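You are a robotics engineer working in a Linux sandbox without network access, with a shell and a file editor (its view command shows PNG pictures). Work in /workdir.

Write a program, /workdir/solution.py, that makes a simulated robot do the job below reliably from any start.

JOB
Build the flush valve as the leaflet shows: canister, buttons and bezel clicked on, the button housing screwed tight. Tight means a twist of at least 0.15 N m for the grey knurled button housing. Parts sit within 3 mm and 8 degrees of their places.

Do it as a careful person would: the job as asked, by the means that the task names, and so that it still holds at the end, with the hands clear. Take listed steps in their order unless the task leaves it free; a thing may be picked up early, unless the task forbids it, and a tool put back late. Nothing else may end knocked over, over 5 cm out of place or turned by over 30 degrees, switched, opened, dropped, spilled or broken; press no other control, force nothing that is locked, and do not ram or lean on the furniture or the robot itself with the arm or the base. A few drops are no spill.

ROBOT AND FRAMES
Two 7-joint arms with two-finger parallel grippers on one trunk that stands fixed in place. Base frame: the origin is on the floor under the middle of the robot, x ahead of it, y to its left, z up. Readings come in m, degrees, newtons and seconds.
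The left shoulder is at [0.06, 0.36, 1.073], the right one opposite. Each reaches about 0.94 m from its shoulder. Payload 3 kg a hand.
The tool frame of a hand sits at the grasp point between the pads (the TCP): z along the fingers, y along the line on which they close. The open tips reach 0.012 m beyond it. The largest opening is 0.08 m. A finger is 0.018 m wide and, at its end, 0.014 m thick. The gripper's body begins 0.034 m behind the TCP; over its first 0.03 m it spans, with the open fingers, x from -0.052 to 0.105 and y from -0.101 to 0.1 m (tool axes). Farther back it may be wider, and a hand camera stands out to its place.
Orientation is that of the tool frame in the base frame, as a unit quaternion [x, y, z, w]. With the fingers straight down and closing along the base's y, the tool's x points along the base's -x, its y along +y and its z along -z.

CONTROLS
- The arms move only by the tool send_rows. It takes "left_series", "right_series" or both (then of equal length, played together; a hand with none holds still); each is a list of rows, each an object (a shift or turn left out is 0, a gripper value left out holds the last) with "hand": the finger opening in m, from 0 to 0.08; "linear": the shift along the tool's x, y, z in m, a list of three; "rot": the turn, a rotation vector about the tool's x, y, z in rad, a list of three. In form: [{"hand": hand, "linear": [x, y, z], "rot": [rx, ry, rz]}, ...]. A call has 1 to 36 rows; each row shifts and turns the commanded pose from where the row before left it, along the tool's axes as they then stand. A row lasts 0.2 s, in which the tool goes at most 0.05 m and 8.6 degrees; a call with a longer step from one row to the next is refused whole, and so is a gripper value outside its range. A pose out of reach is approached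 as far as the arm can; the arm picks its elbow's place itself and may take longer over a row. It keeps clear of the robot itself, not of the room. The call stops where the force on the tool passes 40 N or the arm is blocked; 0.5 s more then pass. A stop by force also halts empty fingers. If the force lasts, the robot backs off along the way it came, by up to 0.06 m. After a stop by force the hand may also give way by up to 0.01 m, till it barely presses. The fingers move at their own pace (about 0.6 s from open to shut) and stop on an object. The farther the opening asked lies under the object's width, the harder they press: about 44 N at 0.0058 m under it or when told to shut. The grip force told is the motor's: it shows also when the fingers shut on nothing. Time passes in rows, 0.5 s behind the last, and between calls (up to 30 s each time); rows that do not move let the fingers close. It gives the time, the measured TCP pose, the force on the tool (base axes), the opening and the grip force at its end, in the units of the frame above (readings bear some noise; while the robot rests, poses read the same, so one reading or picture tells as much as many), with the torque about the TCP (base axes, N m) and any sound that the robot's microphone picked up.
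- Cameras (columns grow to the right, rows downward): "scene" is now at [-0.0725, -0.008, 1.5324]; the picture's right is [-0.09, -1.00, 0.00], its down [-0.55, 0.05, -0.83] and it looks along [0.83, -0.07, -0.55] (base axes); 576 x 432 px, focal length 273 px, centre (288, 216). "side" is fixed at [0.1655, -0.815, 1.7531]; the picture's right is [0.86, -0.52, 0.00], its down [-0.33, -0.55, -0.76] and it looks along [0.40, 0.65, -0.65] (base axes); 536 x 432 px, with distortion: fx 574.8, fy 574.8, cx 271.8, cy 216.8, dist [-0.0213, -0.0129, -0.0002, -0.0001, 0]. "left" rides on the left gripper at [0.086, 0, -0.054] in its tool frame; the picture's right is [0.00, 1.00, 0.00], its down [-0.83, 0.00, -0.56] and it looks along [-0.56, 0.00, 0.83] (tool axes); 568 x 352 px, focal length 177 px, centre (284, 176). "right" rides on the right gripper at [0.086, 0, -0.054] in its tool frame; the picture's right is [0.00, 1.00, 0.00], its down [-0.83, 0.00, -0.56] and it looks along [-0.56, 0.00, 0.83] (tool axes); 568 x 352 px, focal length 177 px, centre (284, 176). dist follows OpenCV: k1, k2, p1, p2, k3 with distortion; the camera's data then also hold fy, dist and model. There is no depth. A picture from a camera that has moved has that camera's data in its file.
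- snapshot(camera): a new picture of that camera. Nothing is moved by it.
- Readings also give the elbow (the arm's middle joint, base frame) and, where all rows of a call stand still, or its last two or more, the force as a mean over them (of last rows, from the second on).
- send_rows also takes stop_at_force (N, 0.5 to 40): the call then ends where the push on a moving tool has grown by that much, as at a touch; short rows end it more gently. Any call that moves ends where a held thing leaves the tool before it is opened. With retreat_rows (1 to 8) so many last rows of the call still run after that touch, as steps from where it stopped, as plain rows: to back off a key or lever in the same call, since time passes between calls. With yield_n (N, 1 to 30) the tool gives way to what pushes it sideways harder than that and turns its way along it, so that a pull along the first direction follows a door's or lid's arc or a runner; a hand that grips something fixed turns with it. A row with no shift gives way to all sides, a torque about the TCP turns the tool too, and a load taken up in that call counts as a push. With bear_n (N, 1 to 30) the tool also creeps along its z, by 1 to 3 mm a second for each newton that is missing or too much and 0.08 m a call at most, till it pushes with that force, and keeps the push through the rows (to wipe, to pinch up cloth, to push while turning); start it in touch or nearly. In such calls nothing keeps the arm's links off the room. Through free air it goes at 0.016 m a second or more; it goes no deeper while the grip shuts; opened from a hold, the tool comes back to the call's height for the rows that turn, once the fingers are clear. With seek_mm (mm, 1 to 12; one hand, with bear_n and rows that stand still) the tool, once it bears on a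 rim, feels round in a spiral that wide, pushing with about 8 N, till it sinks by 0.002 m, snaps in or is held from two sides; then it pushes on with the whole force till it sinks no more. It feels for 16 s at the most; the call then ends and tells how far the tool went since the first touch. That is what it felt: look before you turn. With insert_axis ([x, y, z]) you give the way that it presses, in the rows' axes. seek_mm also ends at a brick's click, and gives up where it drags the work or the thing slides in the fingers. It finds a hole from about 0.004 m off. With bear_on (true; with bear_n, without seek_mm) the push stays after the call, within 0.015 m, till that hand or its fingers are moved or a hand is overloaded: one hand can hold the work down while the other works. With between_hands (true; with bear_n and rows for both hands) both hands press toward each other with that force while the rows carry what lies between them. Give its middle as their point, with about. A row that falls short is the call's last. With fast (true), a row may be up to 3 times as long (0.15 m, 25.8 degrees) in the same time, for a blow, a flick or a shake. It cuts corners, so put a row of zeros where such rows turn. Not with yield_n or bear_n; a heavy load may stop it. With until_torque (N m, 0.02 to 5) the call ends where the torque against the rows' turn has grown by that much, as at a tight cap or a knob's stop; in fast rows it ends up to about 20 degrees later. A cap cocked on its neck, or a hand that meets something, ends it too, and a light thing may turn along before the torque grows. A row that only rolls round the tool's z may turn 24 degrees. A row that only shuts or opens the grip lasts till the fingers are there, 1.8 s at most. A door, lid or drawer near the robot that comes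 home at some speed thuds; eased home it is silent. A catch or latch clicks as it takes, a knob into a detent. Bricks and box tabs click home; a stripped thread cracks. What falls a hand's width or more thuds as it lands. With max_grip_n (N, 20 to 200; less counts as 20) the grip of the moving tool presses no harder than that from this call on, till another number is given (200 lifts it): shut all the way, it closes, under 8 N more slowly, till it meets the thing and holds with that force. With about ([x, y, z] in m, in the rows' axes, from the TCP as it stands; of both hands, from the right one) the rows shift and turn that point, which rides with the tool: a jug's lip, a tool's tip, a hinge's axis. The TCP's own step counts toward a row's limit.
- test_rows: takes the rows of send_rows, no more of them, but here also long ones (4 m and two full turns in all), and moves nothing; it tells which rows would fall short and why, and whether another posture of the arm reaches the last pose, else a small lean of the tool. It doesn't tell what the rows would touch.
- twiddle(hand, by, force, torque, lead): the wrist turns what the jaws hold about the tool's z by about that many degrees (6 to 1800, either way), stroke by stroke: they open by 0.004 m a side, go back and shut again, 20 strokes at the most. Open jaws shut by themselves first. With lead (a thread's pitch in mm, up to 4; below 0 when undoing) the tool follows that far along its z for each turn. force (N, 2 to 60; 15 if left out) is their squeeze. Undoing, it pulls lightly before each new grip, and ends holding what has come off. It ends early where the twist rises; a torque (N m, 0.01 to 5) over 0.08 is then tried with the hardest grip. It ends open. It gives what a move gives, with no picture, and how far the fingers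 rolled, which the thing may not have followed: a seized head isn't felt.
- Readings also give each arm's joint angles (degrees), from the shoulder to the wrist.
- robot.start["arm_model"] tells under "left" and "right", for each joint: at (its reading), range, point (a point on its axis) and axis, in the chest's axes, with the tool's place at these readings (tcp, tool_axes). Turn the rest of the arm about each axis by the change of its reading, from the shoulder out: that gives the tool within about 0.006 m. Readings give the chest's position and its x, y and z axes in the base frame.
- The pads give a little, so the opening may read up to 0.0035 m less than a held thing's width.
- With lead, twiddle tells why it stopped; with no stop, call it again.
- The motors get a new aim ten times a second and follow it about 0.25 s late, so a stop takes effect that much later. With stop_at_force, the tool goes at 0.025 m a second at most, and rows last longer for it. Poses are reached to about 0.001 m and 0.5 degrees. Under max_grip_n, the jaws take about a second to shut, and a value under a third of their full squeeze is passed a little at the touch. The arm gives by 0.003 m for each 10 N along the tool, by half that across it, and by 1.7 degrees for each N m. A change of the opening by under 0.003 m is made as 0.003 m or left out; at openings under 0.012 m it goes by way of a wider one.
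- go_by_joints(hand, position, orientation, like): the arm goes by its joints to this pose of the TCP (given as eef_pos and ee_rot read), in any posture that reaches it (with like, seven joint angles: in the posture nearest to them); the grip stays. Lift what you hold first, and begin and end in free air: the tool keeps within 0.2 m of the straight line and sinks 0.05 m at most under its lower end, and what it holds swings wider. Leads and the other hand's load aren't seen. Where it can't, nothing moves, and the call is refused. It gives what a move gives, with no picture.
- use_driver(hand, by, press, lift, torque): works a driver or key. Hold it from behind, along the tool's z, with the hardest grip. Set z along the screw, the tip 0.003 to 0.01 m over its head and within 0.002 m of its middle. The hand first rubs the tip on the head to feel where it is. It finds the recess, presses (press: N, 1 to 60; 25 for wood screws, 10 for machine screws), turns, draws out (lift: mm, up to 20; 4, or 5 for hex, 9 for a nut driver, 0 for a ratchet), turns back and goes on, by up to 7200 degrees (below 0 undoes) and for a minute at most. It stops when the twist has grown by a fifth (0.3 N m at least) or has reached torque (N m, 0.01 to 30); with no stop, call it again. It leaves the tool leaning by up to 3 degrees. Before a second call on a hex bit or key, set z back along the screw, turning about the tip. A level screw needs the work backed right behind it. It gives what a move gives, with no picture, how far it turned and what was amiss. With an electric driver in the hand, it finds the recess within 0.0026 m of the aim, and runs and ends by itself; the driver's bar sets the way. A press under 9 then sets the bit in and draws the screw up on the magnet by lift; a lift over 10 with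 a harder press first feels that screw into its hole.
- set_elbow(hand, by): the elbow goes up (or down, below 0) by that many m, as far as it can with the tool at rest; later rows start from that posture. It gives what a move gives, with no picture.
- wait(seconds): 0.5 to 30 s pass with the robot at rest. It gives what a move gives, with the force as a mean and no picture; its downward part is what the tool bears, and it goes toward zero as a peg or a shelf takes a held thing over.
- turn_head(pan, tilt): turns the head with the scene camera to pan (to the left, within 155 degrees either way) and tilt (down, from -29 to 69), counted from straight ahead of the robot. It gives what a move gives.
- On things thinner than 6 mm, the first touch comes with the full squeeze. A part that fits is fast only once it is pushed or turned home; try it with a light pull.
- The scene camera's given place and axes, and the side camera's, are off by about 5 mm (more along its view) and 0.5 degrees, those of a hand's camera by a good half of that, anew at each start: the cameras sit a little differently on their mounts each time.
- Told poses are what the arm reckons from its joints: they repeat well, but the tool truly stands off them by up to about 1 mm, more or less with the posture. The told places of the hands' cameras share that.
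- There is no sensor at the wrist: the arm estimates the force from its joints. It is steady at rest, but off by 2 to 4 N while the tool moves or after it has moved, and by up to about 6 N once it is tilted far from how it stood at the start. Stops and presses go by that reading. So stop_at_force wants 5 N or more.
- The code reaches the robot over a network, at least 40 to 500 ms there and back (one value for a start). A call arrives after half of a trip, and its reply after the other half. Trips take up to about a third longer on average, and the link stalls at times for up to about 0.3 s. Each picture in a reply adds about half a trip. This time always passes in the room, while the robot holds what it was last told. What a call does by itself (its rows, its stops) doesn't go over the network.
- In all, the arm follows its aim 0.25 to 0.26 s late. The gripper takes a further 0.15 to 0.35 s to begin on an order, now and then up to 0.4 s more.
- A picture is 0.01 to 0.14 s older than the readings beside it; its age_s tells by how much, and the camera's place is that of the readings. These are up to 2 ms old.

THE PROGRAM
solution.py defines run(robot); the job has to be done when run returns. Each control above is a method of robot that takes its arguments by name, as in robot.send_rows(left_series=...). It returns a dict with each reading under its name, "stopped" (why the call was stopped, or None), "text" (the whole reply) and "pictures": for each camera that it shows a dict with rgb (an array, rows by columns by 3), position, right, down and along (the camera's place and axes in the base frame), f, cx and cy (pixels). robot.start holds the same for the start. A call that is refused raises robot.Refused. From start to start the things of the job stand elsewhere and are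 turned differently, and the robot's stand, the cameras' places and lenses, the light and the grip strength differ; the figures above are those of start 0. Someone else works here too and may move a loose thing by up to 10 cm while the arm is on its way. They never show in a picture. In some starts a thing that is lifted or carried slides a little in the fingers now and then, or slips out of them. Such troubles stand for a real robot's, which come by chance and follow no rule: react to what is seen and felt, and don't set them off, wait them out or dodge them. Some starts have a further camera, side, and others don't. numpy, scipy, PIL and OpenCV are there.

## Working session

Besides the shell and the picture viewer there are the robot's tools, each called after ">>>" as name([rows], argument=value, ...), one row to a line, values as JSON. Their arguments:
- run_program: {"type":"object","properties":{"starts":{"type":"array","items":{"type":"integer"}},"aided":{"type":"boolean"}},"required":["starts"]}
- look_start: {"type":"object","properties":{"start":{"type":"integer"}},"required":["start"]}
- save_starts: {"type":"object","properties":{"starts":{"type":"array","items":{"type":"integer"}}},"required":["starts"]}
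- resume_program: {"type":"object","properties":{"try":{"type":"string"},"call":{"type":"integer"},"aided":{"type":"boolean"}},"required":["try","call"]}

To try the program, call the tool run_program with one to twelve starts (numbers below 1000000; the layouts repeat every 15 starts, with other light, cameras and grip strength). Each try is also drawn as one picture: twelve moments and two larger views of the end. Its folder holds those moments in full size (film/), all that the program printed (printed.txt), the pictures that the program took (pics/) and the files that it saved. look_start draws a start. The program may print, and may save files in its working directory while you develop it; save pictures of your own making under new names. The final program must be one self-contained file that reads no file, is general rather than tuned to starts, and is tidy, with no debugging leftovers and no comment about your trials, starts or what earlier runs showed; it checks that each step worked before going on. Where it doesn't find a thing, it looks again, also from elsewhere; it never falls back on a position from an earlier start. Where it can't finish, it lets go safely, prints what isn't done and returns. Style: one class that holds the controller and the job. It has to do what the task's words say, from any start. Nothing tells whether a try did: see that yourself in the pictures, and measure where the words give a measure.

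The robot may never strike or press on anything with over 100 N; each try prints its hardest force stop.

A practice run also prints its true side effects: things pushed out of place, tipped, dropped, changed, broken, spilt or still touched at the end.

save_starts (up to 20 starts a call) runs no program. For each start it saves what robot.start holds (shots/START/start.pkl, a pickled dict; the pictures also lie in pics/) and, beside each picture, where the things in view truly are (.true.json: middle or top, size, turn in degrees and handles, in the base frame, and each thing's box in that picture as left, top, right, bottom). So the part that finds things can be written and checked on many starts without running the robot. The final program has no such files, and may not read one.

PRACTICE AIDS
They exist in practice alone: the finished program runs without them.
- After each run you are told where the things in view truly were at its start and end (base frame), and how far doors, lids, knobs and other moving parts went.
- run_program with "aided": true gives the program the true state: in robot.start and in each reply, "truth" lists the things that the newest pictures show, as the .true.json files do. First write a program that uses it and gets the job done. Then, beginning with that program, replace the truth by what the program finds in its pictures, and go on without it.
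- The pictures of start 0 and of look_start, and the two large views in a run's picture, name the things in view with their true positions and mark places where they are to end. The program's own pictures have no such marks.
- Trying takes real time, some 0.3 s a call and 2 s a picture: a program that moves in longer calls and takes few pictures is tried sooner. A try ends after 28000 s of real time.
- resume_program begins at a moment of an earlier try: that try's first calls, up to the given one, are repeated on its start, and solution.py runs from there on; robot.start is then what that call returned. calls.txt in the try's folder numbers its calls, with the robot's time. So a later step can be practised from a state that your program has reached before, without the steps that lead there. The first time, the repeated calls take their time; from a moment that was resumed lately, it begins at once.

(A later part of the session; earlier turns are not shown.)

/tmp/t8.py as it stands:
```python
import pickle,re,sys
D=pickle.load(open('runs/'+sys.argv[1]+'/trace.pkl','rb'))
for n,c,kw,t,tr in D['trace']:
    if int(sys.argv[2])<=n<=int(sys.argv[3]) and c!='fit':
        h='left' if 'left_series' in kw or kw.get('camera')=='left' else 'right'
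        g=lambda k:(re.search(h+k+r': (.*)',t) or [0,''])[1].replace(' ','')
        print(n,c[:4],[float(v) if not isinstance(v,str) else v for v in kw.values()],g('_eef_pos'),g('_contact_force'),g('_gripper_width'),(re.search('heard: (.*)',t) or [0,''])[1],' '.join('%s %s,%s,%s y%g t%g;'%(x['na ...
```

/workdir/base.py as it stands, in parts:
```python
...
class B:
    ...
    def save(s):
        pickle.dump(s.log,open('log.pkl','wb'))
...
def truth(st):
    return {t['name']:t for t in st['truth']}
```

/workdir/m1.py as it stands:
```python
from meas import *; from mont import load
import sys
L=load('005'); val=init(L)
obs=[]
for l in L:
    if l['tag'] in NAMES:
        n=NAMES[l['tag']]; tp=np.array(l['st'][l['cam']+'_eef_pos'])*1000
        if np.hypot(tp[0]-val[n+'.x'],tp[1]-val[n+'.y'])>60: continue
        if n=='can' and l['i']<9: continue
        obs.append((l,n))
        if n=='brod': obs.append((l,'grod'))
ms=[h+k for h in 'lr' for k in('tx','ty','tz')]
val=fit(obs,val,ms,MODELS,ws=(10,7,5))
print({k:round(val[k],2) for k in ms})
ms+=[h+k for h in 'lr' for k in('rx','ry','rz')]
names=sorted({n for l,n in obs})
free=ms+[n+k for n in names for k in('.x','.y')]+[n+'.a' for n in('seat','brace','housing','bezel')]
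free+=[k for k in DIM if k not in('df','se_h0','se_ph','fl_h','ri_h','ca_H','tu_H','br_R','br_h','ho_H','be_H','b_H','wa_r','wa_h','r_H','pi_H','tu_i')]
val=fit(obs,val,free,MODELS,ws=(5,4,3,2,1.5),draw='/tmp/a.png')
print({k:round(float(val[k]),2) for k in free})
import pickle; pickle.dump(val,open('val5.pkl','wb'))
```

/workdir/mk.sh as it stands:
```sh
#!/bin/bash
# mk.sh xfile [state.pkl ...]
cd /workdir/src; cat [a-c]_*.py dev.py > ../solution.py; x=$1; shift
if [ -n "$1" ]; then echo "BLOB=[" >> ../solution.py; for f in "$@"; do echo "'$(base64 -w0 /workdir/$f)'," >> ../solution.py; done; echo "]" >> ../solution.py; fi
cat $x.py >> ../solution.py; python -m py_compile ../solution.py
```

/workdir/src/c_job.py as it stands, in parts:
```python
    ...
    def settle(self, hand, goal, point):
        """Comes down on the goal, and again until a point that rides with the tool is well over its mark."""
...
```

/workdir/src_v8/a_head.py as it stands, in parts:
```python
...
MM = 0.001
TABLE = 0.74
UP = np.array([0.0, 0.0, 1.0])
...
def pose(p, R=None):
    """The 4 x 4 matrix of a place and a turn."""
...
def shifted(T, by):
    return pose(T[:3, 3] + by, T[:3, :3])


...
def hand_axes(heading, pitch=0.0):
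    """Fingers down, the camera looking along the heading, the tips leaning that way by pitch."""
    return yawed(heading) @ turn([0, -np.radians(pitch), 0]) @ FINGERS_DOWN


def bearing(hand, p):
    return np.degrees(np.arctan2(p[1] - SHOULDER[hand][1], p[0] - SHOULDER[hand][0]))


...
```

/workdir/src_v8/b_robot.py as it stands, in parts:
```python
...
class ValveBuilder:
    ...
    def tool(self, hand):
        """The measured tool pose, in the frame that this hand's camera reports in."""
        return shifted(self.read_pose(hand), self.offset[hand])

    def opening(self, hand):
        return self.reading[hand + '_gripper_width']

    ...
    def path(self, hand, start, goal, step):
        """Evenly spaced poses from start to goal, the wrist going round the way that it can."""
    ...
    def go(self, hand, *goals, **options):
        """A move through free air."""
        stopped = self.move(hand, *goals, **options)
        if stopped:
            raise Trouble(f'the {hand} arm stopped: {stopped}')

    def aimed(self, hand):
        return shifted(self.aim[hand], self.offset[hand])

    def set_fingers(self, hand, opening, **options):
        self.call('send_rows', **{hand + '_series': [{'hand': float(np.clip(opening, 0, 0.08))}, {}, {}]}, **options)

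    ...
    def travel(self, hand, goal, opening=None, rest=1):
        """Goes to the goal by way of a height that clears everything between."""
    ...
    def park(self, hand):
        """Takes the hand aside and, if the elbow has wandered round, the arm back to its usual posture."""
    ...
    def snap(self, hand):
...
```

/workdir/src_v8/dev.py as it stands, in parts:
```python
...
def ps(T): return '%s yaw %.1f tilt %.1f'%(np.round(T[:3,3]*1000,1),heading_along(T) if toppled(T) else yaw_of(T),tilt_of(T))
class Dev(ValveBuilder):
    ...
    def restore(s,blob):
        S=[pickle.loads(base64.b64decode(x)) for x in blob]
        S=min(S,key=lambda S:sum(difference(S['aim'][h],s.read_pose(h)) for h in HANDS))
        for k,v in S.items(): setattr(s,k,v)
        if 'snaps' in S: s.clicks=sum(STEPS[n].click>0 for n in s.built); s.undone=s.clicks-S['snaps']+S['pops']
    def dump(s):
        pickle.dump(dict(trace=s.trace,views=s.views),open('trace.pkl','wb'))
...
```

>>> run_program(starts=[218], aided=true)

```text
start 218: the program ran to its end; ended at 322 s after 145 calls; force stops 0; side effects: none; picture: runs/055_start218/film.png
truly, at the start (base frame, m): valve seat middle [0.786, 0.011, 0.782], turned -90.0 degrees; red seal washer middle [0.833, -0.121, 0.761], turned -82.0 degrees; black piston tube middle [0.826, 0.123, 0.792], turned -75.0 degrees; yellow float middle [0.732, 0.141, 0.756], turned -80.0 degrees; steel weight ring middle [0.636, 0.081, 0.745], turned -59.0 degrees; white overflow pipe middle [0.852, -0.26, 0.81], turned -82.0 degrees; orange pipe brace middle [0.701, 0.323, 0.745], turned -94.0 degrees; blue push rod middle [0.841, -0.176, 0.763], turned -82.0 degrees; green push rod middle [0.846, -0.215, 0.763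], turned -82.0 degrees; blue valve canister middle [0.843, 0.285, 0.796], turned -61.0 degrees; grey knurled button housing middle [0.595, 0.261, 0.76], turned -60.0 degrees; large flush button middle [0.733, -0.141, 0.749], turned -56.0 degrees; small flush button middle [0.69, -0.274, 0.749], turned -84.0 degrees; chrome button bezel middle [0.626, -0.174, 0.756], turned -118.0 degrees; valve parts board middle [0.843, -0.191, 0.755], turned -82.0 degrees
truly, at the end (base frame, m): valve seat middle [0.722, -0.014, 0.782], turned -90.0 degrees; red seal washer middle [0.6, 0.161, 0.743], turned -82.0 degrees; black piston tube middle [0.826, 0.123, 0.792], turned -75.0 degrees; yellow float middle [0.732, 0.141, 0.756], turned -80.0 degrees; steel weight ring middle [0.636, 0.081, 0.745], turned -59.0 degrees; white overflow pipe middle [0.852, -0.26, 0.81], turned -82.0 degrees; orange pipe brace middle [0.701, 0.323, 0.745], turned -94.0 degrees; blue push rod middle [0.841, -0.176, 0.763], turned -82.0 degrees; green push rod middle [0.846, -0.215, 0.763], turned -82.0 degrees; blue valve canister middle [0.843, 0.285, 0.796], turned -61.0 degrees; grey knurled button housing middle [0.595, 0.261, 0.76], turned -60.0 degrees; large flush button middle [0.733, -0.141, 0.749], turned -56.0 degrees; small flush button middle [0.69, -0.274, 0.749], turned -84.0 degrees; chrome button bezel middle [0.626, -0.174, 0.756], turned -118.0 degrees
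the fingers did not shut on the washer
the fingers did not shut on the washer
```

```bash
cd /workdir && awk -F'[][ ]' '$2>=60' runs/055_start218/log.txt | grep -v "    fit" | cut -c1-200; python /tmp/t8.py 055_start218 92 104 washer | cut -c1-200
```

```text
[69 164s]    settle [ 0.13 -0.03 -0.16]
[70 166s] grip 45.8 34.7 [-1.6, -0.1, 0.3]
[74 179s] note moved washer [ 0.  0. -8.] yaw 1
[75 181s] == checkpoint away
[75 181s] truth washer [600. 161. 740.] yaw -82.0 tilt 0.0;
[75 181s] ===== seat left [-35.   0.   0.]
[85 199s]    settle [-0.55 -1.12  0.81]
[86 201s]    settle [ 0.35  0.38 -0.59]
[87 203s]    settle [ 0.35  0.28 -0.19]
[88 205s] grip 15.299999999999999 35.3 [1.9, 1.7, 0.2]
[91 210s]   >> stopped in row 6 (left hand): the force on the tool changed by as much 
[93 213s] ===== washer right pitch 0 0 rolls -70 -5 drop 3 
[103 232s]    settle [-0.17  0.33  0.28]
[104 234s]    settle [-0.07 -0.47  0.08]
[105 236s]    settle [-0.07  0.33  0.48]
[106 238s] grip 39.9 34.5 [-2.4, -2.5, 0.8]
[106 238s] note the fingers did not shut on the washer
[106 238s] truth washer [600. 161. 740.] yaw -82.0 tilt 0.0;
[120 269s]    leads 0 0.66 [599.9 162.3 740. ] yaw 0.0 tilt 0.0; 0.17 [603.5 160.9 758. ] yaw -0.0 tilt 0.0; 0.09 [693.3 280.8 758. ] yaw 0.0 tilt 0.0;
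[120 269s] truth washer [600. 161. 740.] yaw -82.0 tilt 0.0;
[120 269s] ===== washer right pitch 0 0 rolls -40 -5 drop 3 
[129 285s]    settle [-0.12  0.14  0.11]
[130 287s] grip 39.699999999999996 34.9 [0.3, -1.2, -0.5]
[130 287s] note the fingers did not shut on the washer
[130 287s] truth washer [600. 161. 740.] yaw -82.0 tilt 0.0;
[144 319s] note posture left [-73.1, -12.3, 65.3, 136.7, 15.0, 49.5, -11.0]
[145 322s]    leads 0 0.67 [599.8 162.5 740. ] yaw -0.0 tilt 0.0; 0.15 [604.9 160.9 758. ] yaw -0.0 tilt 0.0; 0.10 [692.6 281.2 758. ] yaw 0.0 tilt 0.0;
[145 322s] truth washer [600. 161. 740.] yaw -82.0 tilt 0.0;
92 send [3.0] [0.7229,0.0019,0.814] [0.4,1.0,0.6] 0.0283  redwas 600,161,740 y-82 t0;
93 send [5.0] [0.723,0.002,0.8539] [2.6,-0.3,-0.8] 0.0283  redwas 600,161,740 y-82 t0;
94 send [12.0] [0.5397,0.4186,0.9937] [0.9,0.5,-0.8] 0.0283  redwas 600,161,740 y-82 t0;
95 send [18.0] [0.5587,0.1414,0.783] [-2.4,0.5,1.6] 0.0588  redwas 600,161,740 y-82 t0;
96 snap ['right']     redwas 600,161,740 y-82 t0;
97 send [5.0] [0.6422,0.1776,0.7841] [-1.4,-2.1,1.2] 0.0588  redwas 600,161,740 y-82 t0;
98 snap ['right']     redwas 600,161,740 y-82 t0;
99 send [4.0] [0.6009,0.1597,0.7747] [-0.3,0.2,-1.3] 0.0588  redwas 600,161,740 y-82 t0;
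100 snap ['right']     redwas 600,161,740 y-82 t0;
101 send [1.0] [0.6012,0.1613,0.7665] [-1.9,-1.3,-0.8] 0.0588  redwas 600,161,740 y-82 t0;
102 send [2.0, 12.0] [0.6005,0.1609,0.7575] [-1.3,-2.4,0.6] 0.0588  redwas 600,161,740 y-82 t0;
103 send [3.0] [0.6008,0.1612,0.7541] [-0.7,-1.4,1.0] 0.0588  redwas 600,161,740 y-82 t0;
104 send [6.0] [0.6009,0.1604,0.7539] [-0.4,-1.9,0.1] 0.0588  redwas 600,161,740 y-82 t0;
```

```bash
cd /workdir && cat > src/x11.py <<'EOF'
def run(robot):
    b=Dev(robot); b.restore(BLOB)
    try:
        hand='left'; b.park('right')
        for dz,pitch in ((0,0),(-.8,0),(-1.5,0),(0,20),(-1,20),(0,40)):
            T=b.world['washer']; p=T[:3,3]*[1,1,0]; 
            tips = 0.012 * np.cos(np.radians(pitch)) + 0.009 * abs(np.sin(np.radians(pitch)))
            pick=pose(p+UP*(TABLE+tips+.0015+dz*MM),hand_axes(bearing(hand,p)-60,pitch))
            b.travel(hand,shifted(pick,UP*.02),.058,rest=2)
            b.settle(hand,pick,np.zeros(3)); f0=b.reading[hand+'_contact_force']; b.set_fingers(hand,0)
            o=b.opening(hand); z=b.tool(hand)[2,3]; f=b.reading[hand+'_contact_force']
            b.go(hand,shifted(b.aimed(hand),UP*.04),step=.015); b.snap(hand); o2=b.opening(hand); t=b.truth['washer']
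            b.go(hand,shifted(b.aimed(hand),[.05,0,.06]),shifted(b.aimed(hand),[0,0,0]),step=.02); b.snap(hand)
            print(dz,pitch,'z %.1f open %.1f %.1f %.1f'%(1000*(z-TABLE),1000*o,1000*o2,1000*b.opening(hand)),f0,f,ps(t),ps(b.truth['washer']))
            b.go(hand,shifted(pick,UP*.002),step=.01); b.set_fingers(hand,.058); b.go(hand,shifted(pick,UP*.02),step=.01); b.snap(hand); b.world['washer']=b.truth['washer']
    except Exception: print(traceback.format_exc())
    b.dump()
EOF
./mk.sh x11 runs/055_start218/state_75.pkl
```

```text
(no output)
```

>>> resume_program(try="runs/055_start218", call=75, aided=true)

```text
start 218: the program ran to its end; ended at 256 s after 44 calls; force stops 1, the hardest at 40 N; side effects: flushv head is still touched; picture: runs/056_start218/film.png
truly, at the start (base frame, m): valve seat middle [0.786, 0.011, 0.782], turned -90.0 degrees; red seal washer middle [0.833, -0.121, 0.761], turned -82.0 degrees; black piston tube middle [0.826, 0.123, 0.792], turned -75.0 degrees; yellow float middle [0.732, 0.141, 0.756], turned -80.0 degrees; steel weight ring middle [0.636, 0.081, 0.745], turned -59.0 degrees; white overflow pipe middle [0.852, -0.26, 0.81], turned -82.0 degrees; orange pipe brace middle [0.701, 0.323, 0.745], turned -94.0 degrees; blue push rod middle [0.841, -0.176, 0.763], turned -82.0 degrees; green push rod middle [0.846, -0.215, 0.763], turned -82.0 degrees; blue valve canister middle [0.843, 0.285, 0.796], turned -61.0 degrees; grey knurled button housing middle [0.595, 0.261, 0.76], turned -60.0 degrees; large flush button middle [0.733, -0.141, 0.749], turned -56.0 degrees; small flush button middle [0.69, -0.274, 0.749], turned -84.0 degrees; chrome button bezel middle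 [0.626, -0.174, 0.756], turned -118.0 degrees; valve parts board middle [0.843, -0.191, 0.755], turned -82.0 degrees
truly, at the end (base frame, m): valve seat middle [0.758, -0.013, 0.782], turned -90.0 degrees; red seal washer middle [0.599, 0.163, 0.743], turned -80.0 degrees; black piston tube middle [0.826, 0.123, 0.792], turned -75.0 degrees; yellow float middle [0.732, 0.141, 0.756], turned -80.0 degrees; steel weight ring middle [0.636, 0.081, 0.745], turned -59.0 degrees; white overflow pipe middle [0.852, -0.26, 0.81], turned -82.0 degrees; orange pipe brace middle [0.701, 0.323, 0.745], turned -94.0 degrees; blue push rod middle [0.841, -0.176, 0.763], turned -82.0 degrees; green push rod middle [0.846, -0.215, 0.763], turned -82.0 degrees; blue valve canister middle [0.843, 0.285, 0.796], turned -61.0 degrees; grey knurled button housing middle [0.593, 0.263, 0.76], turned -60.0 degrees; large flush button middle [0.733, -0.141, 0.749], turned -56.0 degrees; small flush button middle [0.69, -0.274, 0.749], turned -84.0 degrees; chrome button bezel middle [0.626, -0.174, 0.756], turned -118.0 degrees; valve parts board middle [0.843, -0.191, 0.755], turned -82.0 degrees
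0 0 z 13.6 open 38.0 38.0 38.0 [-0.4, -0.3, -1.2] [-0.5, -0.3, -1.1] [599. 161. 780.] yaw -81.0 tilt 0.0 [599. 162. 780.] yaw -81.0 tilt 0.0
-0.8 0 z 12.2 open 38.2 38.2 38.2 [1.8, 0.7, -1.0] [1.6, 0.7, -0.7] [600. 161. 780.] yaw -81.0 tilt 0.0 [600. 161. 780.] yaw -81.0 tilt 0.0
-1.5 0 z 12.4 open 38.4 38.2 38.2 [1.3, 0.4, -0.9] [1.1, 0.3, -1.1] [599. 162. 780.] yaw -80.0 tilt 0.0 [599. 162. 780.] yaw -80.0 tilt 0.0
Traceback (most recent call last):
  File "solution.py", line 1691, in run
    b.settle(hand,pick,np.zeros(3)); f0=b.reading[hand+'_contact_force']; b.set_fingers(hand,0)
    ~~~~~~~~^^^^^^^^^^^^^^^^^^^^^^^
  File "solution.py", line 1206, in settle
    self.go(hand, *[shifted(goal, UP * 0.005)][:attempt], goal, step=0.005, rest=2)
    ~~~~~~~^^^^^^^^^^^^^^^^^^^^^^^^^^^^^^^^^^^^^^^^^^^^^^^^^^^^^^^^^^^^^^^^^^^^^^^^
  File "solution.py", line 533, in go
    raise Trouble(f'the {hand} arm stopped: {stopped}')
<run_path>.Trouble: the left arm stopped: stopped in row 2 (left hand): the force on the tool passed its limit at 40 N (the readings are from after the stop); the commanded pose is now the measured one
```

```bash
cd /workdir && ls runs/054_start211/pics | tail -22 | grep png | tr '\n' ' '; cat /tmp/m1.py; python - <<'EOF'
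import glob,os
from PIL import Image
import numpy as np
fs=sorted(glob.glob('/workdir/runs/054_start211/pics/*.png'),key=lambda f:int(os.path.basename(f).split('_')[0]))[-4:]
ims=[np.asarray(Image.open(f).convert('RGB')) for f in fs]
Image.fromarray(np.vstack([np.hstack(ims[:2]),np.hstack(ims[2:])])).save('/tmp/b.png')
EOF
```

```text
510_right.png 512_right.png 514_right.png 518_right.png 520_right.png 522_right.png 524_right.png 527_right.png 529_right.png 531_right.png 533_right.png import sys,glob,cv2,numpy as np
out=[]
for d in sys.argv[2:]:
    fs=sorted(glob.glob('/workdir/runs/'+d+'/pics/*.png'),key=lambda f:int(f.split('/')[-1].split('_')[0]))
    fs=[f for f in fs if 'scene' not in f and 'side' not in f]
    row=[]
    for f in fs[-3:]:
        im=cv2.imread(f)[30:300,134:434]; cv2.putText(im,d[-3:]+' '+f.split('/')[-1][:-4],(3,14),0,.5,(0,255,255),1); row.append(im)
    out.append(np.hstack(row))
n=(len(out)+1)//2
if len(out)%2: out.append(out[0]*0)
cv2.imwrite(sys.argv[1],np.hstack([np.vstack(out[:n]),np.vstack(out[n:])]))
```

View /tmp/b.png

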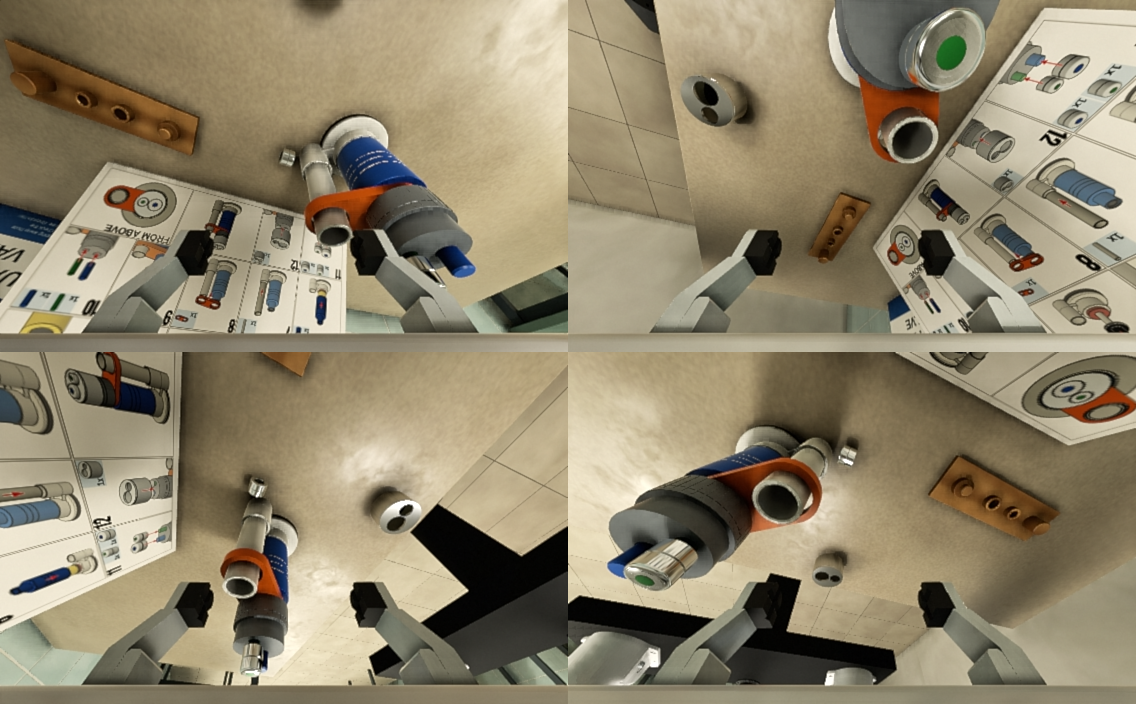

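```bash
cd /workdir && ls && wc -l src/*.py && cat src/a_head.py
```

```text
__pycache__
base.py
e1.py
e2.py
e3.py
e4.py
exp.sh
final.py
final_v1.py
final_v2.py
final_v3.py
kin.py
last.sh
lay.py
leaflets.pkl
m1.py
m2.py
meas.py
mk.sh
mont.py
o1.py
o10.py
o2.py
o3.py
o4.py
o5.py
o6.py
o7.py
o8.py
o9.py
off.py
pics
rep.py
runs
shots
sm.py
solution.py
src
src_v1
src_v2
src_v3
src_v4
src_v5
src_v6
src_v7
src_v8
start0
val5.pkl
   416 src/a_head.py
   321 src/b_robot.py
   248 src/b_search.py
   605 src/c_job.py
    88 src/dev.py
     8 src/x1.py
    15 src/x10.py
    17 src/x11.py
    11 src/x2.py
    12 src/x3.py
    24 src/x4.py
     9 src/x5.py
    19 src/x6.py
    27 src/x7.py
    39 src/x8.py
    15 src/x9.py
     4 src/z_run.py
  1878 total
"""Builds the dual flush valve of the leaflet with two arms and their hand cameras."""
from collections import namedtuple
from contextlib import suppress
from functools import lru_cache
from itertools import product
from types import SimpleNamespace

import cv2
import numpy as np
from scipy.spatial.transform import Rotation

MM = 0.001
TABLE = 0.74
UP = np.array([0.0, 0.0, 1.0])
HANDS = ('left', 'right')

# The robot. SENSE is the sign of the last joint's turn when the hand turns left.
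SHOULDER = {'left': np.array([0.06, 0.36, 1.073]), 'right': np.array([0.06, -0.36, 1.073])}
SENSE = {'left': 1, 'right': -1}
UPPER_ARM, FOREARM, FOREARM_SKEW, WRIST_BACK, WRIST_SIDE = 0.3265, 0.3925, 0.211, 0.207, 0.088
USUAL_JOINTS = [0, -5, 0, 137, 0, 48, 0]
FINGERS_DOWN = np.diag([-1.0, 1.0, -1.0])
CAMERA_PLACE = np.array([0.086, 0.0, -0.054])
CAMERA_AXES = Rotation.from_matrix([[0, -0.8274, -0.5616], [1, 0, 0], [0, -0.5616, 0.8274]]).as_matrix()

# Parts as upright cylinders in mm: x, y, radius (below 0: a bore), foot, top, and the edges
# that show well in a picture (t: top rim, b: bottom rim, s: the two sides).
SHAPES = {
    'seat': [(0, 0, 46.3, 0, 11.5, 't'), (0, 0, 31.2, 11, 35.3, 'ts'), (0, 0, 7.9, 35, 83, 'ts'),
             (0, 0, 6.1, 83, 84.8, 't'), (58, 0, 19, 0, 50.7, 'ts'), (58, 0, -15.6, 20, 50.7, 't')],
    'washer': [(0, 0, 23, 0, 6, 'tb'), (0, 0, -9, 0, 6, 't')],
    'tube': [(0, 0, 23.3, 0, 3.5, 'tb'), (0, 0, 11.3, 3.5, 104, 'ts'), (0, 0, -9, 0, 104, '')],
    'float': [(0, 0, 22.5, 0, 31.5, 'tsb'), (0, 0, -12.4, 0, 31.5, 't')],
    'ring': [(0, 0, 18.8, 0, 9.5, 't'), (0, 0, -12.8, 0, 9.5, 't')],
    'canister': [(0, 0, 28.8, 0, 85, 'tsb'), (0, 0, 16.5, 85, 111.5, 'ts'), (0, 0, -12.3, 0, 111.5, 't')],
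    'pipe': [(0, 0, 15, 0, 125, 'tsb'), (0, 0, -11.5, 0, 125, 't')],
    'brace': [(-29, 0, 22.6, 0, 10, 't'), (29, 0, 22.6, 0, 10, 't'), (-15, 0, 22.5, 0, 10, ''),
              (0, 0, 22.5, 0, 10, ''), (15, 0, 22.5, 0, 10, ''), (-29, 0, -16.9, 0, 10, 't'),
              (29, 0, -16.9, 0, 10, 't')],
    'housing': [(0, 0, 27.4, 0, 24, 'sb'), (0, 0, 24, 24, 40, 'ts'), (-9.5, 0, -6.8, 25, 40, 't'),
                (13.5, 0, -5.3, 25, 40, 't'), (0, 0, -17, 0, 11, '')],
    'green rod': [(0, 0, 4.7, 0, 30, 'ts')],
    'blue rod': [(0, 0, 6.2, 0, 30, 'ts')],
    'small button': [(0, 0, 8.0, 0, 17.3, 't'), (0, 0, 3, 17, 18, 't')],
    'large button': [(0, 0, 11.4, 0, 17.3, 't'), (0, 0, 4.5, 17, 18, 't')],
    'bezel': [(0, 0, 27.2, 0, 33, 't'), (-9.5, 0, -12.3, 0, 33, 't'), (13.5, 0, -9, 0, 33, 't'),
              (0, 0, -24.3, 0, 15.5, '')],
    'board': [(x, 0, 30, 0, 8, '') for x in range(-75, 76, 25)]
             + [(-70, 0, 6, 8, 28, ''), (-15, 0, 10, 8, 18, ''), (25, 0, 8, 8, 18, ''), (70, 0, 11, 8, 35, '')],
}
CYLINDERS = {name: np.array([c[:5] for c in shape], float) * MM for name, shape in SHAPES.items()}

# Colours against the table's: the logs of red over green, of blue over green and of the brightness.
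COLOURS = {
    'seat': (-0.07, 0.11, 0.1), 'washer': (1.43, -0.16, -1.3), 'tube': (-0.05, 0.11, -1.5),
    'float': (0.03, -1.36, -0.25), 'ring': (-0.07, 0.12, -0.1), 'canister': (-0.75, 0.85, -1.05),
    'pipe': (-0.06, 0.11, 0.1), 'brace': (0.59, -0.85, -0.55), 'housing': (-0.1, 0.19, 0.05),
    'green rod': (-0.85, -0.7, -1.2), 'blue rod': (-0.65, 0.85, -1.05), 'small button': (-0.09, 0.1, -0.1),
    'large button': (-0.08, 0.16, 0.0), 'bezel': (-0.08, 0.11, -0.3),
}
# The parts that come on the board: how far along it, and how high they stand (mm).
ON_BOARD = {'washer': (-70, 18), 'blue rod': (-15, 8), 'green rod': (25, 8), 'pipe': (70, 8)}
# How far the top end dips, in degrees, when a part lies on its side.
DIPS = {'tube': 6.8, 'housing': 11}
# Round by round, how many pixels off an edge is looked for, from a near or a far guess.
NEAR, FAR = (5, 3, 2, 1.5, 1.5), (8, 8, 6, 6, 4, 4, 3, 3, 2, 2, 1.5, 1.5)
CELL = 0.002
# A lead to a lost thing: its score, where it points, and the poses that it gives.
Lead = namedtuple('Lead', 'score place poses')
LIKELY, SURE = 0.52, 0.66
HALF = {'left': np.array([0.75, 0.19, TABLE]), 'right': np.array([0.75, -0.19, TABLE])}

# The steps of the leaflet, in mm, N and degrees. mate: the part that takes it; place: its foot on that
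# part; entry: how far above that place it first meets something; width, grip: the pads' distance and
# least height on it; floor: how far the fingertips may go down; push: the force for threading it on;
# click: the force that clicks it home; symmetry: the turn after which it fits again (0: any).
Step = namedtuple('Step', 'mate place entry width grip floor push click symmetry')
STEPS = {
    'seat': Step(None, (0, 0, 0), 0, 16, 74, 36, 8, 0, 360),
    'washer': Step('seat', (0, 0, 36), 49, 46, 5, -10, 6, 0, 0),
    'tube': Step('seat', (0, 0, 42), 43, 22.6, 92, 0, 10, 0, 0),
    'float': Step('tube', (0, 0, 4), 100, 44.8, 25, 0, 8, 0, 0),
    'ring': Step('tube', (0, 0, 36), 68, 37.2, 0, 0, 7, 0, 0),
    'canister': Step('seat', (0, 0, 36), 110, 33, 102, 85, 12, 28, 0),
    'pipe': Step('seat', (58, 0, 22), 28, 30, 114, 0, 12, 0, 0),
    'brace': Step('canister', (29, 0, 85), 27, 45, 0, 0, 8, 0, 180),
    'housing': Step('canister', (0, 0, 101), 11, 48, 0, 23, 10, 0, 360),
    'green rod': Step('housing', (13.5, 0, 24), 16, 9.5, 29, 0, 8, 0, 0),
    'blue rod': Step('housing', (-9.5, 0, 24), 16, 12.5, 29, 0, 8, 0, 0),
    'small button': Step('housing', (13.5, 0, 45), 9, 16.5, 0, 0, 11, 14, 0),
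    'large button': Step('housing', (-9.5, 0, 45), 9, 24, 0, 0, 11, 14, 0),
    'bezel': Step('housing', (0, 0, 24.5), 38.5, 54.5, 24, 0, 9, 18, 360),
}
PLAY = 0.012
# The brace is taken across its middle or by the wall at one end: where along it, the width, and the hand's headings.
BRACE_HOLDS = [(0, 45, 0, 180), (-47.5, 8.3, 90, 180), (47.5, 8.3, 90, 180)]
# The housing's thread: the turn until it seats and how far it sinks by that, the rise of the twist that counts
# as tight, and how far the hand turns on while the clamped brace is dragged round against the pipe.
THREAD_TURN, THREAD_LENGTH, TIGHT, BRACE_DRAG = 733, 0.006, 0.4, 13
NUDGES = [r * MM * np.array([np.cos(a), np.sin(a), 0]) for r, count in ((0, 1), (0.7, 4), (1.4, 6))
          for a in np.arange(count) * 2 * np.pi / count + r]


def pose(p, R=None):
    """The 4 x 4 matrix of a place and a turn."""
    T = np.eye(4)
    T[:3, 3] = p
    if R is not None:
        T[:3, :3] = R
    return T


def apply(T, points):
    return np.asarray(points) @ T[:3, :3].T + T[:3, 3]


def invert(T):
    return pose(-T[:3, :3].T @ T[:3, 3], T[:3, :3].T)


def shifted(T, by):
    return pose(T[:3, 3] + by, T[:3, :3])


def turn(rotvec):
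    return Rotation.from_rotvec(rotvec).as_matrix()


def yawed(degrees):
    return turn(UP * np.radians(degrees))


def yaw_of(T):
    return np.degrees(np.arctan2(T[1, 0], T[0, 0]))


def tilt_of(T):
    return np.degrees(np.arccos(np.clip(T[2, 2], -1, 1)))


def heading_along(T):
    """Where the top end of a lying part points."""
    return np.degrees(np.arctan2(T[1, 2], T[0, 2]))


def toppled(T):
    return tilt_of(T) > 45


def askew(T):
    return tilt_of(T) > 5


def leaning(name, T):
    return askew(T) and abs(abs(tilt_of(T) - 90) - DIPS.get(name, 0)) > 8


def spun(things, about, degrees):
    """The things' poses, turned about the upright through a point."""
    return {name: pose(about, yawed(degrees)) @ shifted(T, -about) for name, T in things.items()}


def difference(A, B):
    """How far two poses are apart, a radian counting as 0.1 m."""
    return np.linalg.norm((A - B)[:3, 3]) + 0.1 * Rotation.from_matrix(A[:3, :3] @ B[:3, :3].T).magnitude()


def wrap(degrees, period=360):
    return (degrees + period / 2) % period - period / 2


def hand_axes(heading, pitch=0.0):
    """Fingers down, the camera looking along the heading, the tips leaning that way by pitch."""
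    return yawed(heading) @ turn([0, -np.radians(pitch), 0]) @ FINGERS_DOWN


def bearing(hand, p):
    return np.degrees(np.arctan2(p[1] - SHOULDER[hand][1], p[0] - SHOULDER[hand][0]))


def lean_of(T):
    """The least turn that takes the fingers from straight down to where they point, as a rotation vector."""
    axis = np.cross(T[:3, 2], UP)
    return axis / (np.linalg.norm(axis) + 1e-9) * np.radians(180 - tilt_of(T))


def wrist_roll(hand, T):
    """About what the last joint would read at this tool pose without the lean."""
    across = turn(-lean_of(T)) @ T[:3, 1]
    return wrap(SENSE[hand] * (np.degrees(np.arctan2(-across[0], across[1])) - bearing(hand, T[:3, 3])) + 45) - 45


def heading_of(hand, T):
    """The hand's heading, counted the way round that the last joint permits."""
    return bearing(hand, T[:3, 3]) + SENSE[hand] * wrist_roll(hand, T)


def upright(hand, p, heading, symmetry=360):
    """The tool pose at p with the fingers down, as near to that heading as the last joint permits."""
    roll = wrap(wrist_roll(hand, pose(p, hand_axes(heading))) + 45, symmetry) - 45
    return pose(p, hand_axes(bearing(hand, p) + SENSE[hand] * np.clip(roll, -190, 100)))


def nearest_hand(p):
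    """The left hand if it reaches p with ease, else the nearer one."""
    return min(HANDS, key=lambda hand: max(np.linalg.norm((p - SHOULDER[hand])[:2]), 0.77))


def posture(hand, T):
    """With the elbow up: how far the arm could still stretch, the wrist's place and its three joint angles."""
    fingers = T[:3, 2]
    flange = T[:3, 3] - WRIST_BACK * fingers
    forearm = flange - SHOULDER[hand]
    for _ in range(3):
        side = forearm - (forearm @ fingers) * fingers
        side /= np.linalg.norm(side) + 1e-9
        wrist = flange - WRIST_SIDE * side
        span = np.linalg.norm(wrist - SHOULDER[hand])
        bend = np.arccos(min((FOREARM ** 2 + span ** 2 - UPPER_ARM ** 2) / (2 * FOREARM * span), 1))
        dip = np.arcsin((SHOULDER[hand] - wrist)[2] / span) + bend + FOREARM_SKEW
        out, across, _ = yawed(bearing(hand, wrist)).T
        forearm = np.cos(dip) * out - np.sin(dip) * UP
    hinge = np.cross(side, fingers)
    angles = np.degrees([np.arctan2(np.cross(across, hinge) @ forearm, across @ hinge), np.arccos(forearm @ fingers),
                         SENSE[hand] * np.arctan2(np.cross(T[:3, 1], hinge) @ fingers, T[:3, 1] @ hinge)])
    return SimpleNamespace(spare=UPPER_ARM + FOREARM - span, wrist=wrist, twist=abs(angles[0]), bend=angles[1],
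                           roll=wrap(angles[2] + 45) - 45)


def spare_reach(hand, T):
    return posture(hand, T).spare


def within_reach(hand, T):
    """The pose, drawn toward the shoulder if the arm would be stretched out there."""
    arm = posture(hand, T)
    inward = (SHOULDER[hand] - arm.wrist) * [1, 1, 0]
    return shifted(T, inward / np.linalg.norm(inward) * max(0.005 - arm.spare, 0))


def grid(xs, ys, zs):
    return np.stack(np.meshgrid(xs, ys, zs), -1).reshape(-1, 3)


def table_cells(middle, depth, width):
    """A map of points on the table, reaching that far from the middle along x and y."""
    xs, ys = middle[0] + np.arange(-depth, depth, CELL), middle[1] + np.arange(-width, width, CELL)
    return grid(xs, ys, [TABLE]).reshape(len(ys), len(xs), 3)


def gripper_points(opening):
    """Points on the fingers, the body and the camera, in the tool frame."""
    finger = np.vstack([grid([-9, -3, 3, 9], [0, 7, 14], [12, 3, -6]),
                        grid([-10.5, 0, 10.5], [2, 11, 20], [-15]),
                        grid([-10.5, 0, 10.5], [2, 14, 26], [-26])]) * MM + [0, opening / 2, 0]
    body = np.vstack([grid(np.linspace(-52, 36, 9), np.linspace(-101, 101, 19), [-34]),
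                      grid([-52, 36], np.linspace(-101, 101, 11), [-55, -80, -105]),
                      grid(np.linspace(47, 105, 6), np.linspace(-30, 30, 6), [-34]),
                      grid([105], np.linspace(-30, 30, 5), [-50, -65, -80]),
                      grid([-60, 60], [-45, 0, 45], [-130, -170, -210])]) * MM
    return np.vstack([finger, finger * [1, -1, 1], body])


def inside_gripper(points, opening):
    x, y, z = np.abs(points[..., 0]), np.abs(points[..., 1]) - opening / 2, points[..., 2]
    finger = (x < 0.0115) & (z < 0.0135) & (y > -0.002) & (y < 0.016 + 0.3 * (0.012 - z))
    return finger | ((z < -0.032) & (x < 0.03))


def middle_of(name, T):
    return apply(T, UP * height_of(name) / 2)


def lowest(name, T):
    return apply(T, hull_points(name))[:, 2].min()


def lying_pose(name, p, heading):
    """A part that lies on its side with its middle over p, its top end pointing along the heading."""
    R = yawed(heading) @ turn([0, np.radians(90 + DIPS.get(name, 0)), 0])
    return pose(p - R[:, 2] * [1, 1, 0] * height_of(name) / 2 - UP * lowest(name, pose(np.zeros(3), R)), R)


def jolted(name, T, dice):
    """The pose shifted and turned about the part's foot or middle by chance, and brought down again."""
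    shift, *swing = dice.choice([(2, 4, 4), (4, 10, 10), (6, 25, 25), (3, 0, 15), (3, 0, 90)])
    pivot = apply(T, UP * height_of(name) * dice.choice([0, 0.5, 0.5]))
    jolt = pose(pivot + dice.normal(0, shift * MM, 3), turn(dice.normal(0, np.radians(swing)[[0, 0, 1]])))
    moved = jolt @ shifted(T, -pivot)
    return shifted(moved, UP * (dice.choice([max(lowest(name, T), TABLE), TABLE]) - lowest(name, moved)))


def apart(name, T, things):
    """Whether a part could be there without overlapping any of the things."""
    p = middle_of(name, T)[:2]
    return all(np.linalg.norm(middle_of(other, W)[:2] - p) > 0.8 * (CYLINDERS[name][0, 2] + CYLINDERS[other][0, 2])
               and np.linalg.norm(apply(W, CYLINDERS[other][:, :3] * [1, 1, 0])[:, :2] - p, axis=1).min() > 0.015
               for other, W in things.items() if other not in (name, 'board'))


def touches(name, points, margin):
    """Whether any of the points, given in the part's frame, comes within the margin of its outside."""
    return any(np.any((np.hypot(points[:, 0] - x, points[:, 1] - y) < r + margin)
                      & (points[:, 2] > foot - margin) & (points[:, 2] < top + margin))
               for x, y, r, foot, top in CYLINDERS[name])


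def inside_part(name, points):
    """Which points, given in the part's frame, lie in its material."""
    solid = np.zeros(points.shape[:-1], bool)
    for x, y, r, foot, top in CYLINDERS[name]:
        within = (points[..., 0] - x) ** 2 + (points[..., 1] - y) ** 2 < (r - 0.15 * MM) ** 2
        slack = 0.05 * MM if r < 0 else -0.05 * MM
        within &= (points[..., 2] > foot - abs(slack)) & (points[..., 2] < top + slack)
        solid = solid | within if r > 0 else solid & ~within
    return solid


def height_of(name):
    return CYLINDERS[name][:, 4].max()


def radius_of(name):
    c = CYLINDERS[name]
    return (np.hypot(c[:, 0], c[:, 1]) + c[:, 2]).max()


@lru_cache
def hull_points(name):
    """Points on the rims of a part, in its frame."""
    a = np.radians(np.arange(0, 360, 30))
    return np.vstack([np.c_[x + r * np.cos(a), y + r * np.sin(a), np.full(12, z)]
                      for x, y, r, foot, top in CYLINDERS[name] if r > 0 for z in (foot, top)])


@lru_cache
def core_points(name):
    """Points spread through the upper half of a part's material, in its frame."""
    across = np.linspace(-1, 1, 25) * radius_of(name)
    points = grid(across, across, np.linspace(0.5, 0.95, 4) * height_of(name))
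    points = points[inside_part(name, points)]
    return points[np.linspace(0, len(points) - 1, 80).astype(int)]


def outline(name, eye, every):
    """Points and tangents of a part's clear edges, or of every edge, as seen from eye, all in the part's frame."""
    points, tangents, outside = [], [], []
    for (x, y, r, foot, top), (*_, edges) in zip(CYLINDERS[name], SHAPES[name]):
        edges = 'tb' + 's' * int(r > 0) if every else edges
        count = int(np.clip(abs(r) / MM * 3.5, 20, 64))
        a = (np.arange(count) + 0.3) * 2 * np.pi / count
        rings = [(a, np.full(count, z), dz) for z, dz, e in ((foot, 1, 'b'), (top, -1, 't')) if e in edges]
        away = np.hypot(eye[0] - x, eye[1] - y)
        if 's' in edges and away > 1.05 * r:
            z = np.linspace(foot, top, int(np.clip((top - foot) / MM / 2, 8, 30)) + 2)[1:-1]
            toward = np.arctan2(eye[1] - y, eye[0] - x)
            rings += [(np.full(len(z), toward + side * np.arccos(r / away)), z, 0) for side in (-1, 1)]
        for a, z, dz in rings:
            radial = np.c_[np.cos(a), np.sin(a), 0 * a]
            points.append(np.c_[x + 0 * z, y + 0 * z, z] + abs(r) * radial)
            tangents.append(np.cross(UP, radial) if dz else np.tile(UP, (len(z), 1)))
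            outside.append(points[-1] + (np.sign(r) * radial + dz * UP) * 0.3 * MM)
    real = ~inside_part(name, np.vstack(outside))
    return np.vstack(points)[real], np.vstack(tangents)[real]


def edge_offsets(image, pixels, normals, window):
    """How far along each normal the best edge within the window lies, and its contrast."""
    s = np.arange(-window - 1, window + 1.01, 0.25)
    along = normals[:, ::-1] * [1, -1]
    profile = 0
    for side in (-1, 0, 1):
        at = (pixels[:, None] + normals[:, None] * s[:, None] + side * along[:, None]).astype(np.float32)
        profile = profile + cv2.remap(image, at[..., 0], at[..., 1], cv2.INTER_CUBIC) / 3
    slope, s = np.linalg.norm(profile[:, 4:] - profile[:, :-4], axis=2), s[2:-2]
    peaks = slope[:, 1:-1] * ((slope[:, 1:-1] >= slope[:, :-2]) & (slope[:, 1:-1] > slope[:, 2:]))
    i = np.arange(len(pixels))
    j = (np.sqrt(peaks) * np.exp(-(s[1:-1] / window) ** 2)).argmax(1) + 1
    a, b, c = slope[i, j - 1], slope[i, j], slope[i, j + 1]
    return s[j] + np.clip(0.125 * (a - c) / np.minimum(a - 2 * b + c, -1e-6), -0.25, 0.25), peaks[i, j - 1]


def edge_strength(image):
    """Near 1 on a clear edge and near 0 on a plain surface."""
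    slope = sum(cv2.Sobel(image, -1, *order) ** 2 for order in ((1, 0), (0, 1))).sum(2) / 64
    return slope / (slope + 36)


def ring_support(field, radius):
    """For each cell of an edge field: how well edges follow a circle round it, and how much of that is seen."""
    cells = int(radius / CELL) + 3
    x, y = np.meshgrid(*[np.arange(-cells, cells + 1)] * 2)
    ring = np.exp(-(np.hypot(x, y) - radius / CELL) ** 2)
    angle = 2 * np.arctan2(y, x)
    cosine, sine, seen = (cv2.filter2D(layer, -1, np.float32(ring * wave / ring.sum()))
                          for layer, wave in zip(field, (np.cos(angle), np.sin(angle), 1)))
    return cosine + sine, seen


def side_view(name, heading):
    """A filter for the outline of a lying part from above: positive on its ends, negative on its sides."""
    cells = int(np.hypot(height_of(name) / 2, radius_of(name)) / CELL) + 4
    x, y = np.meshgrid(*[np.arange(-cells, cells + 1) * CELL] * 2)
    along, across = np.moveaxis(np.stack([x, y], -1) @ yawed(heading)[:2, :2], -1, 0)
    along, across, lines = along + height_of(name) / 2, np.abs(across), 0
    for _, _, r, foot, top in CYLINDERS[name][CYLINDERS[name][:, 2] > 0]:
        lines = lines - np.exp(-((across - 1.06 * r) / (CELL + 0.05 * r)) ** 2) * ((along > foot) & (along < top))
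        lines = lines + sum(np.exp(-((along - end) / (CELL + 0.1 * r)) ** 2) for end in (foot, top)) * (across < r) / 2
    return np.float32(lines / np.abs(lines).sum())


def peaks_of(scores, count):
    """The best local peaks in a stack of score maps, as (score, layer, row, column)."""
    best = cv2.GaussianBlur(scores.max(0), (0, 0), 1)
    cells = np.argwhere((best == cv2.dilate(best, np.ones((7, 7)))) & (best > 0.1))
    return sorted(((best[i, j], scores[:, i, j].argmax(), i, j) for i, j in cells), reverse=True)[:count]
```

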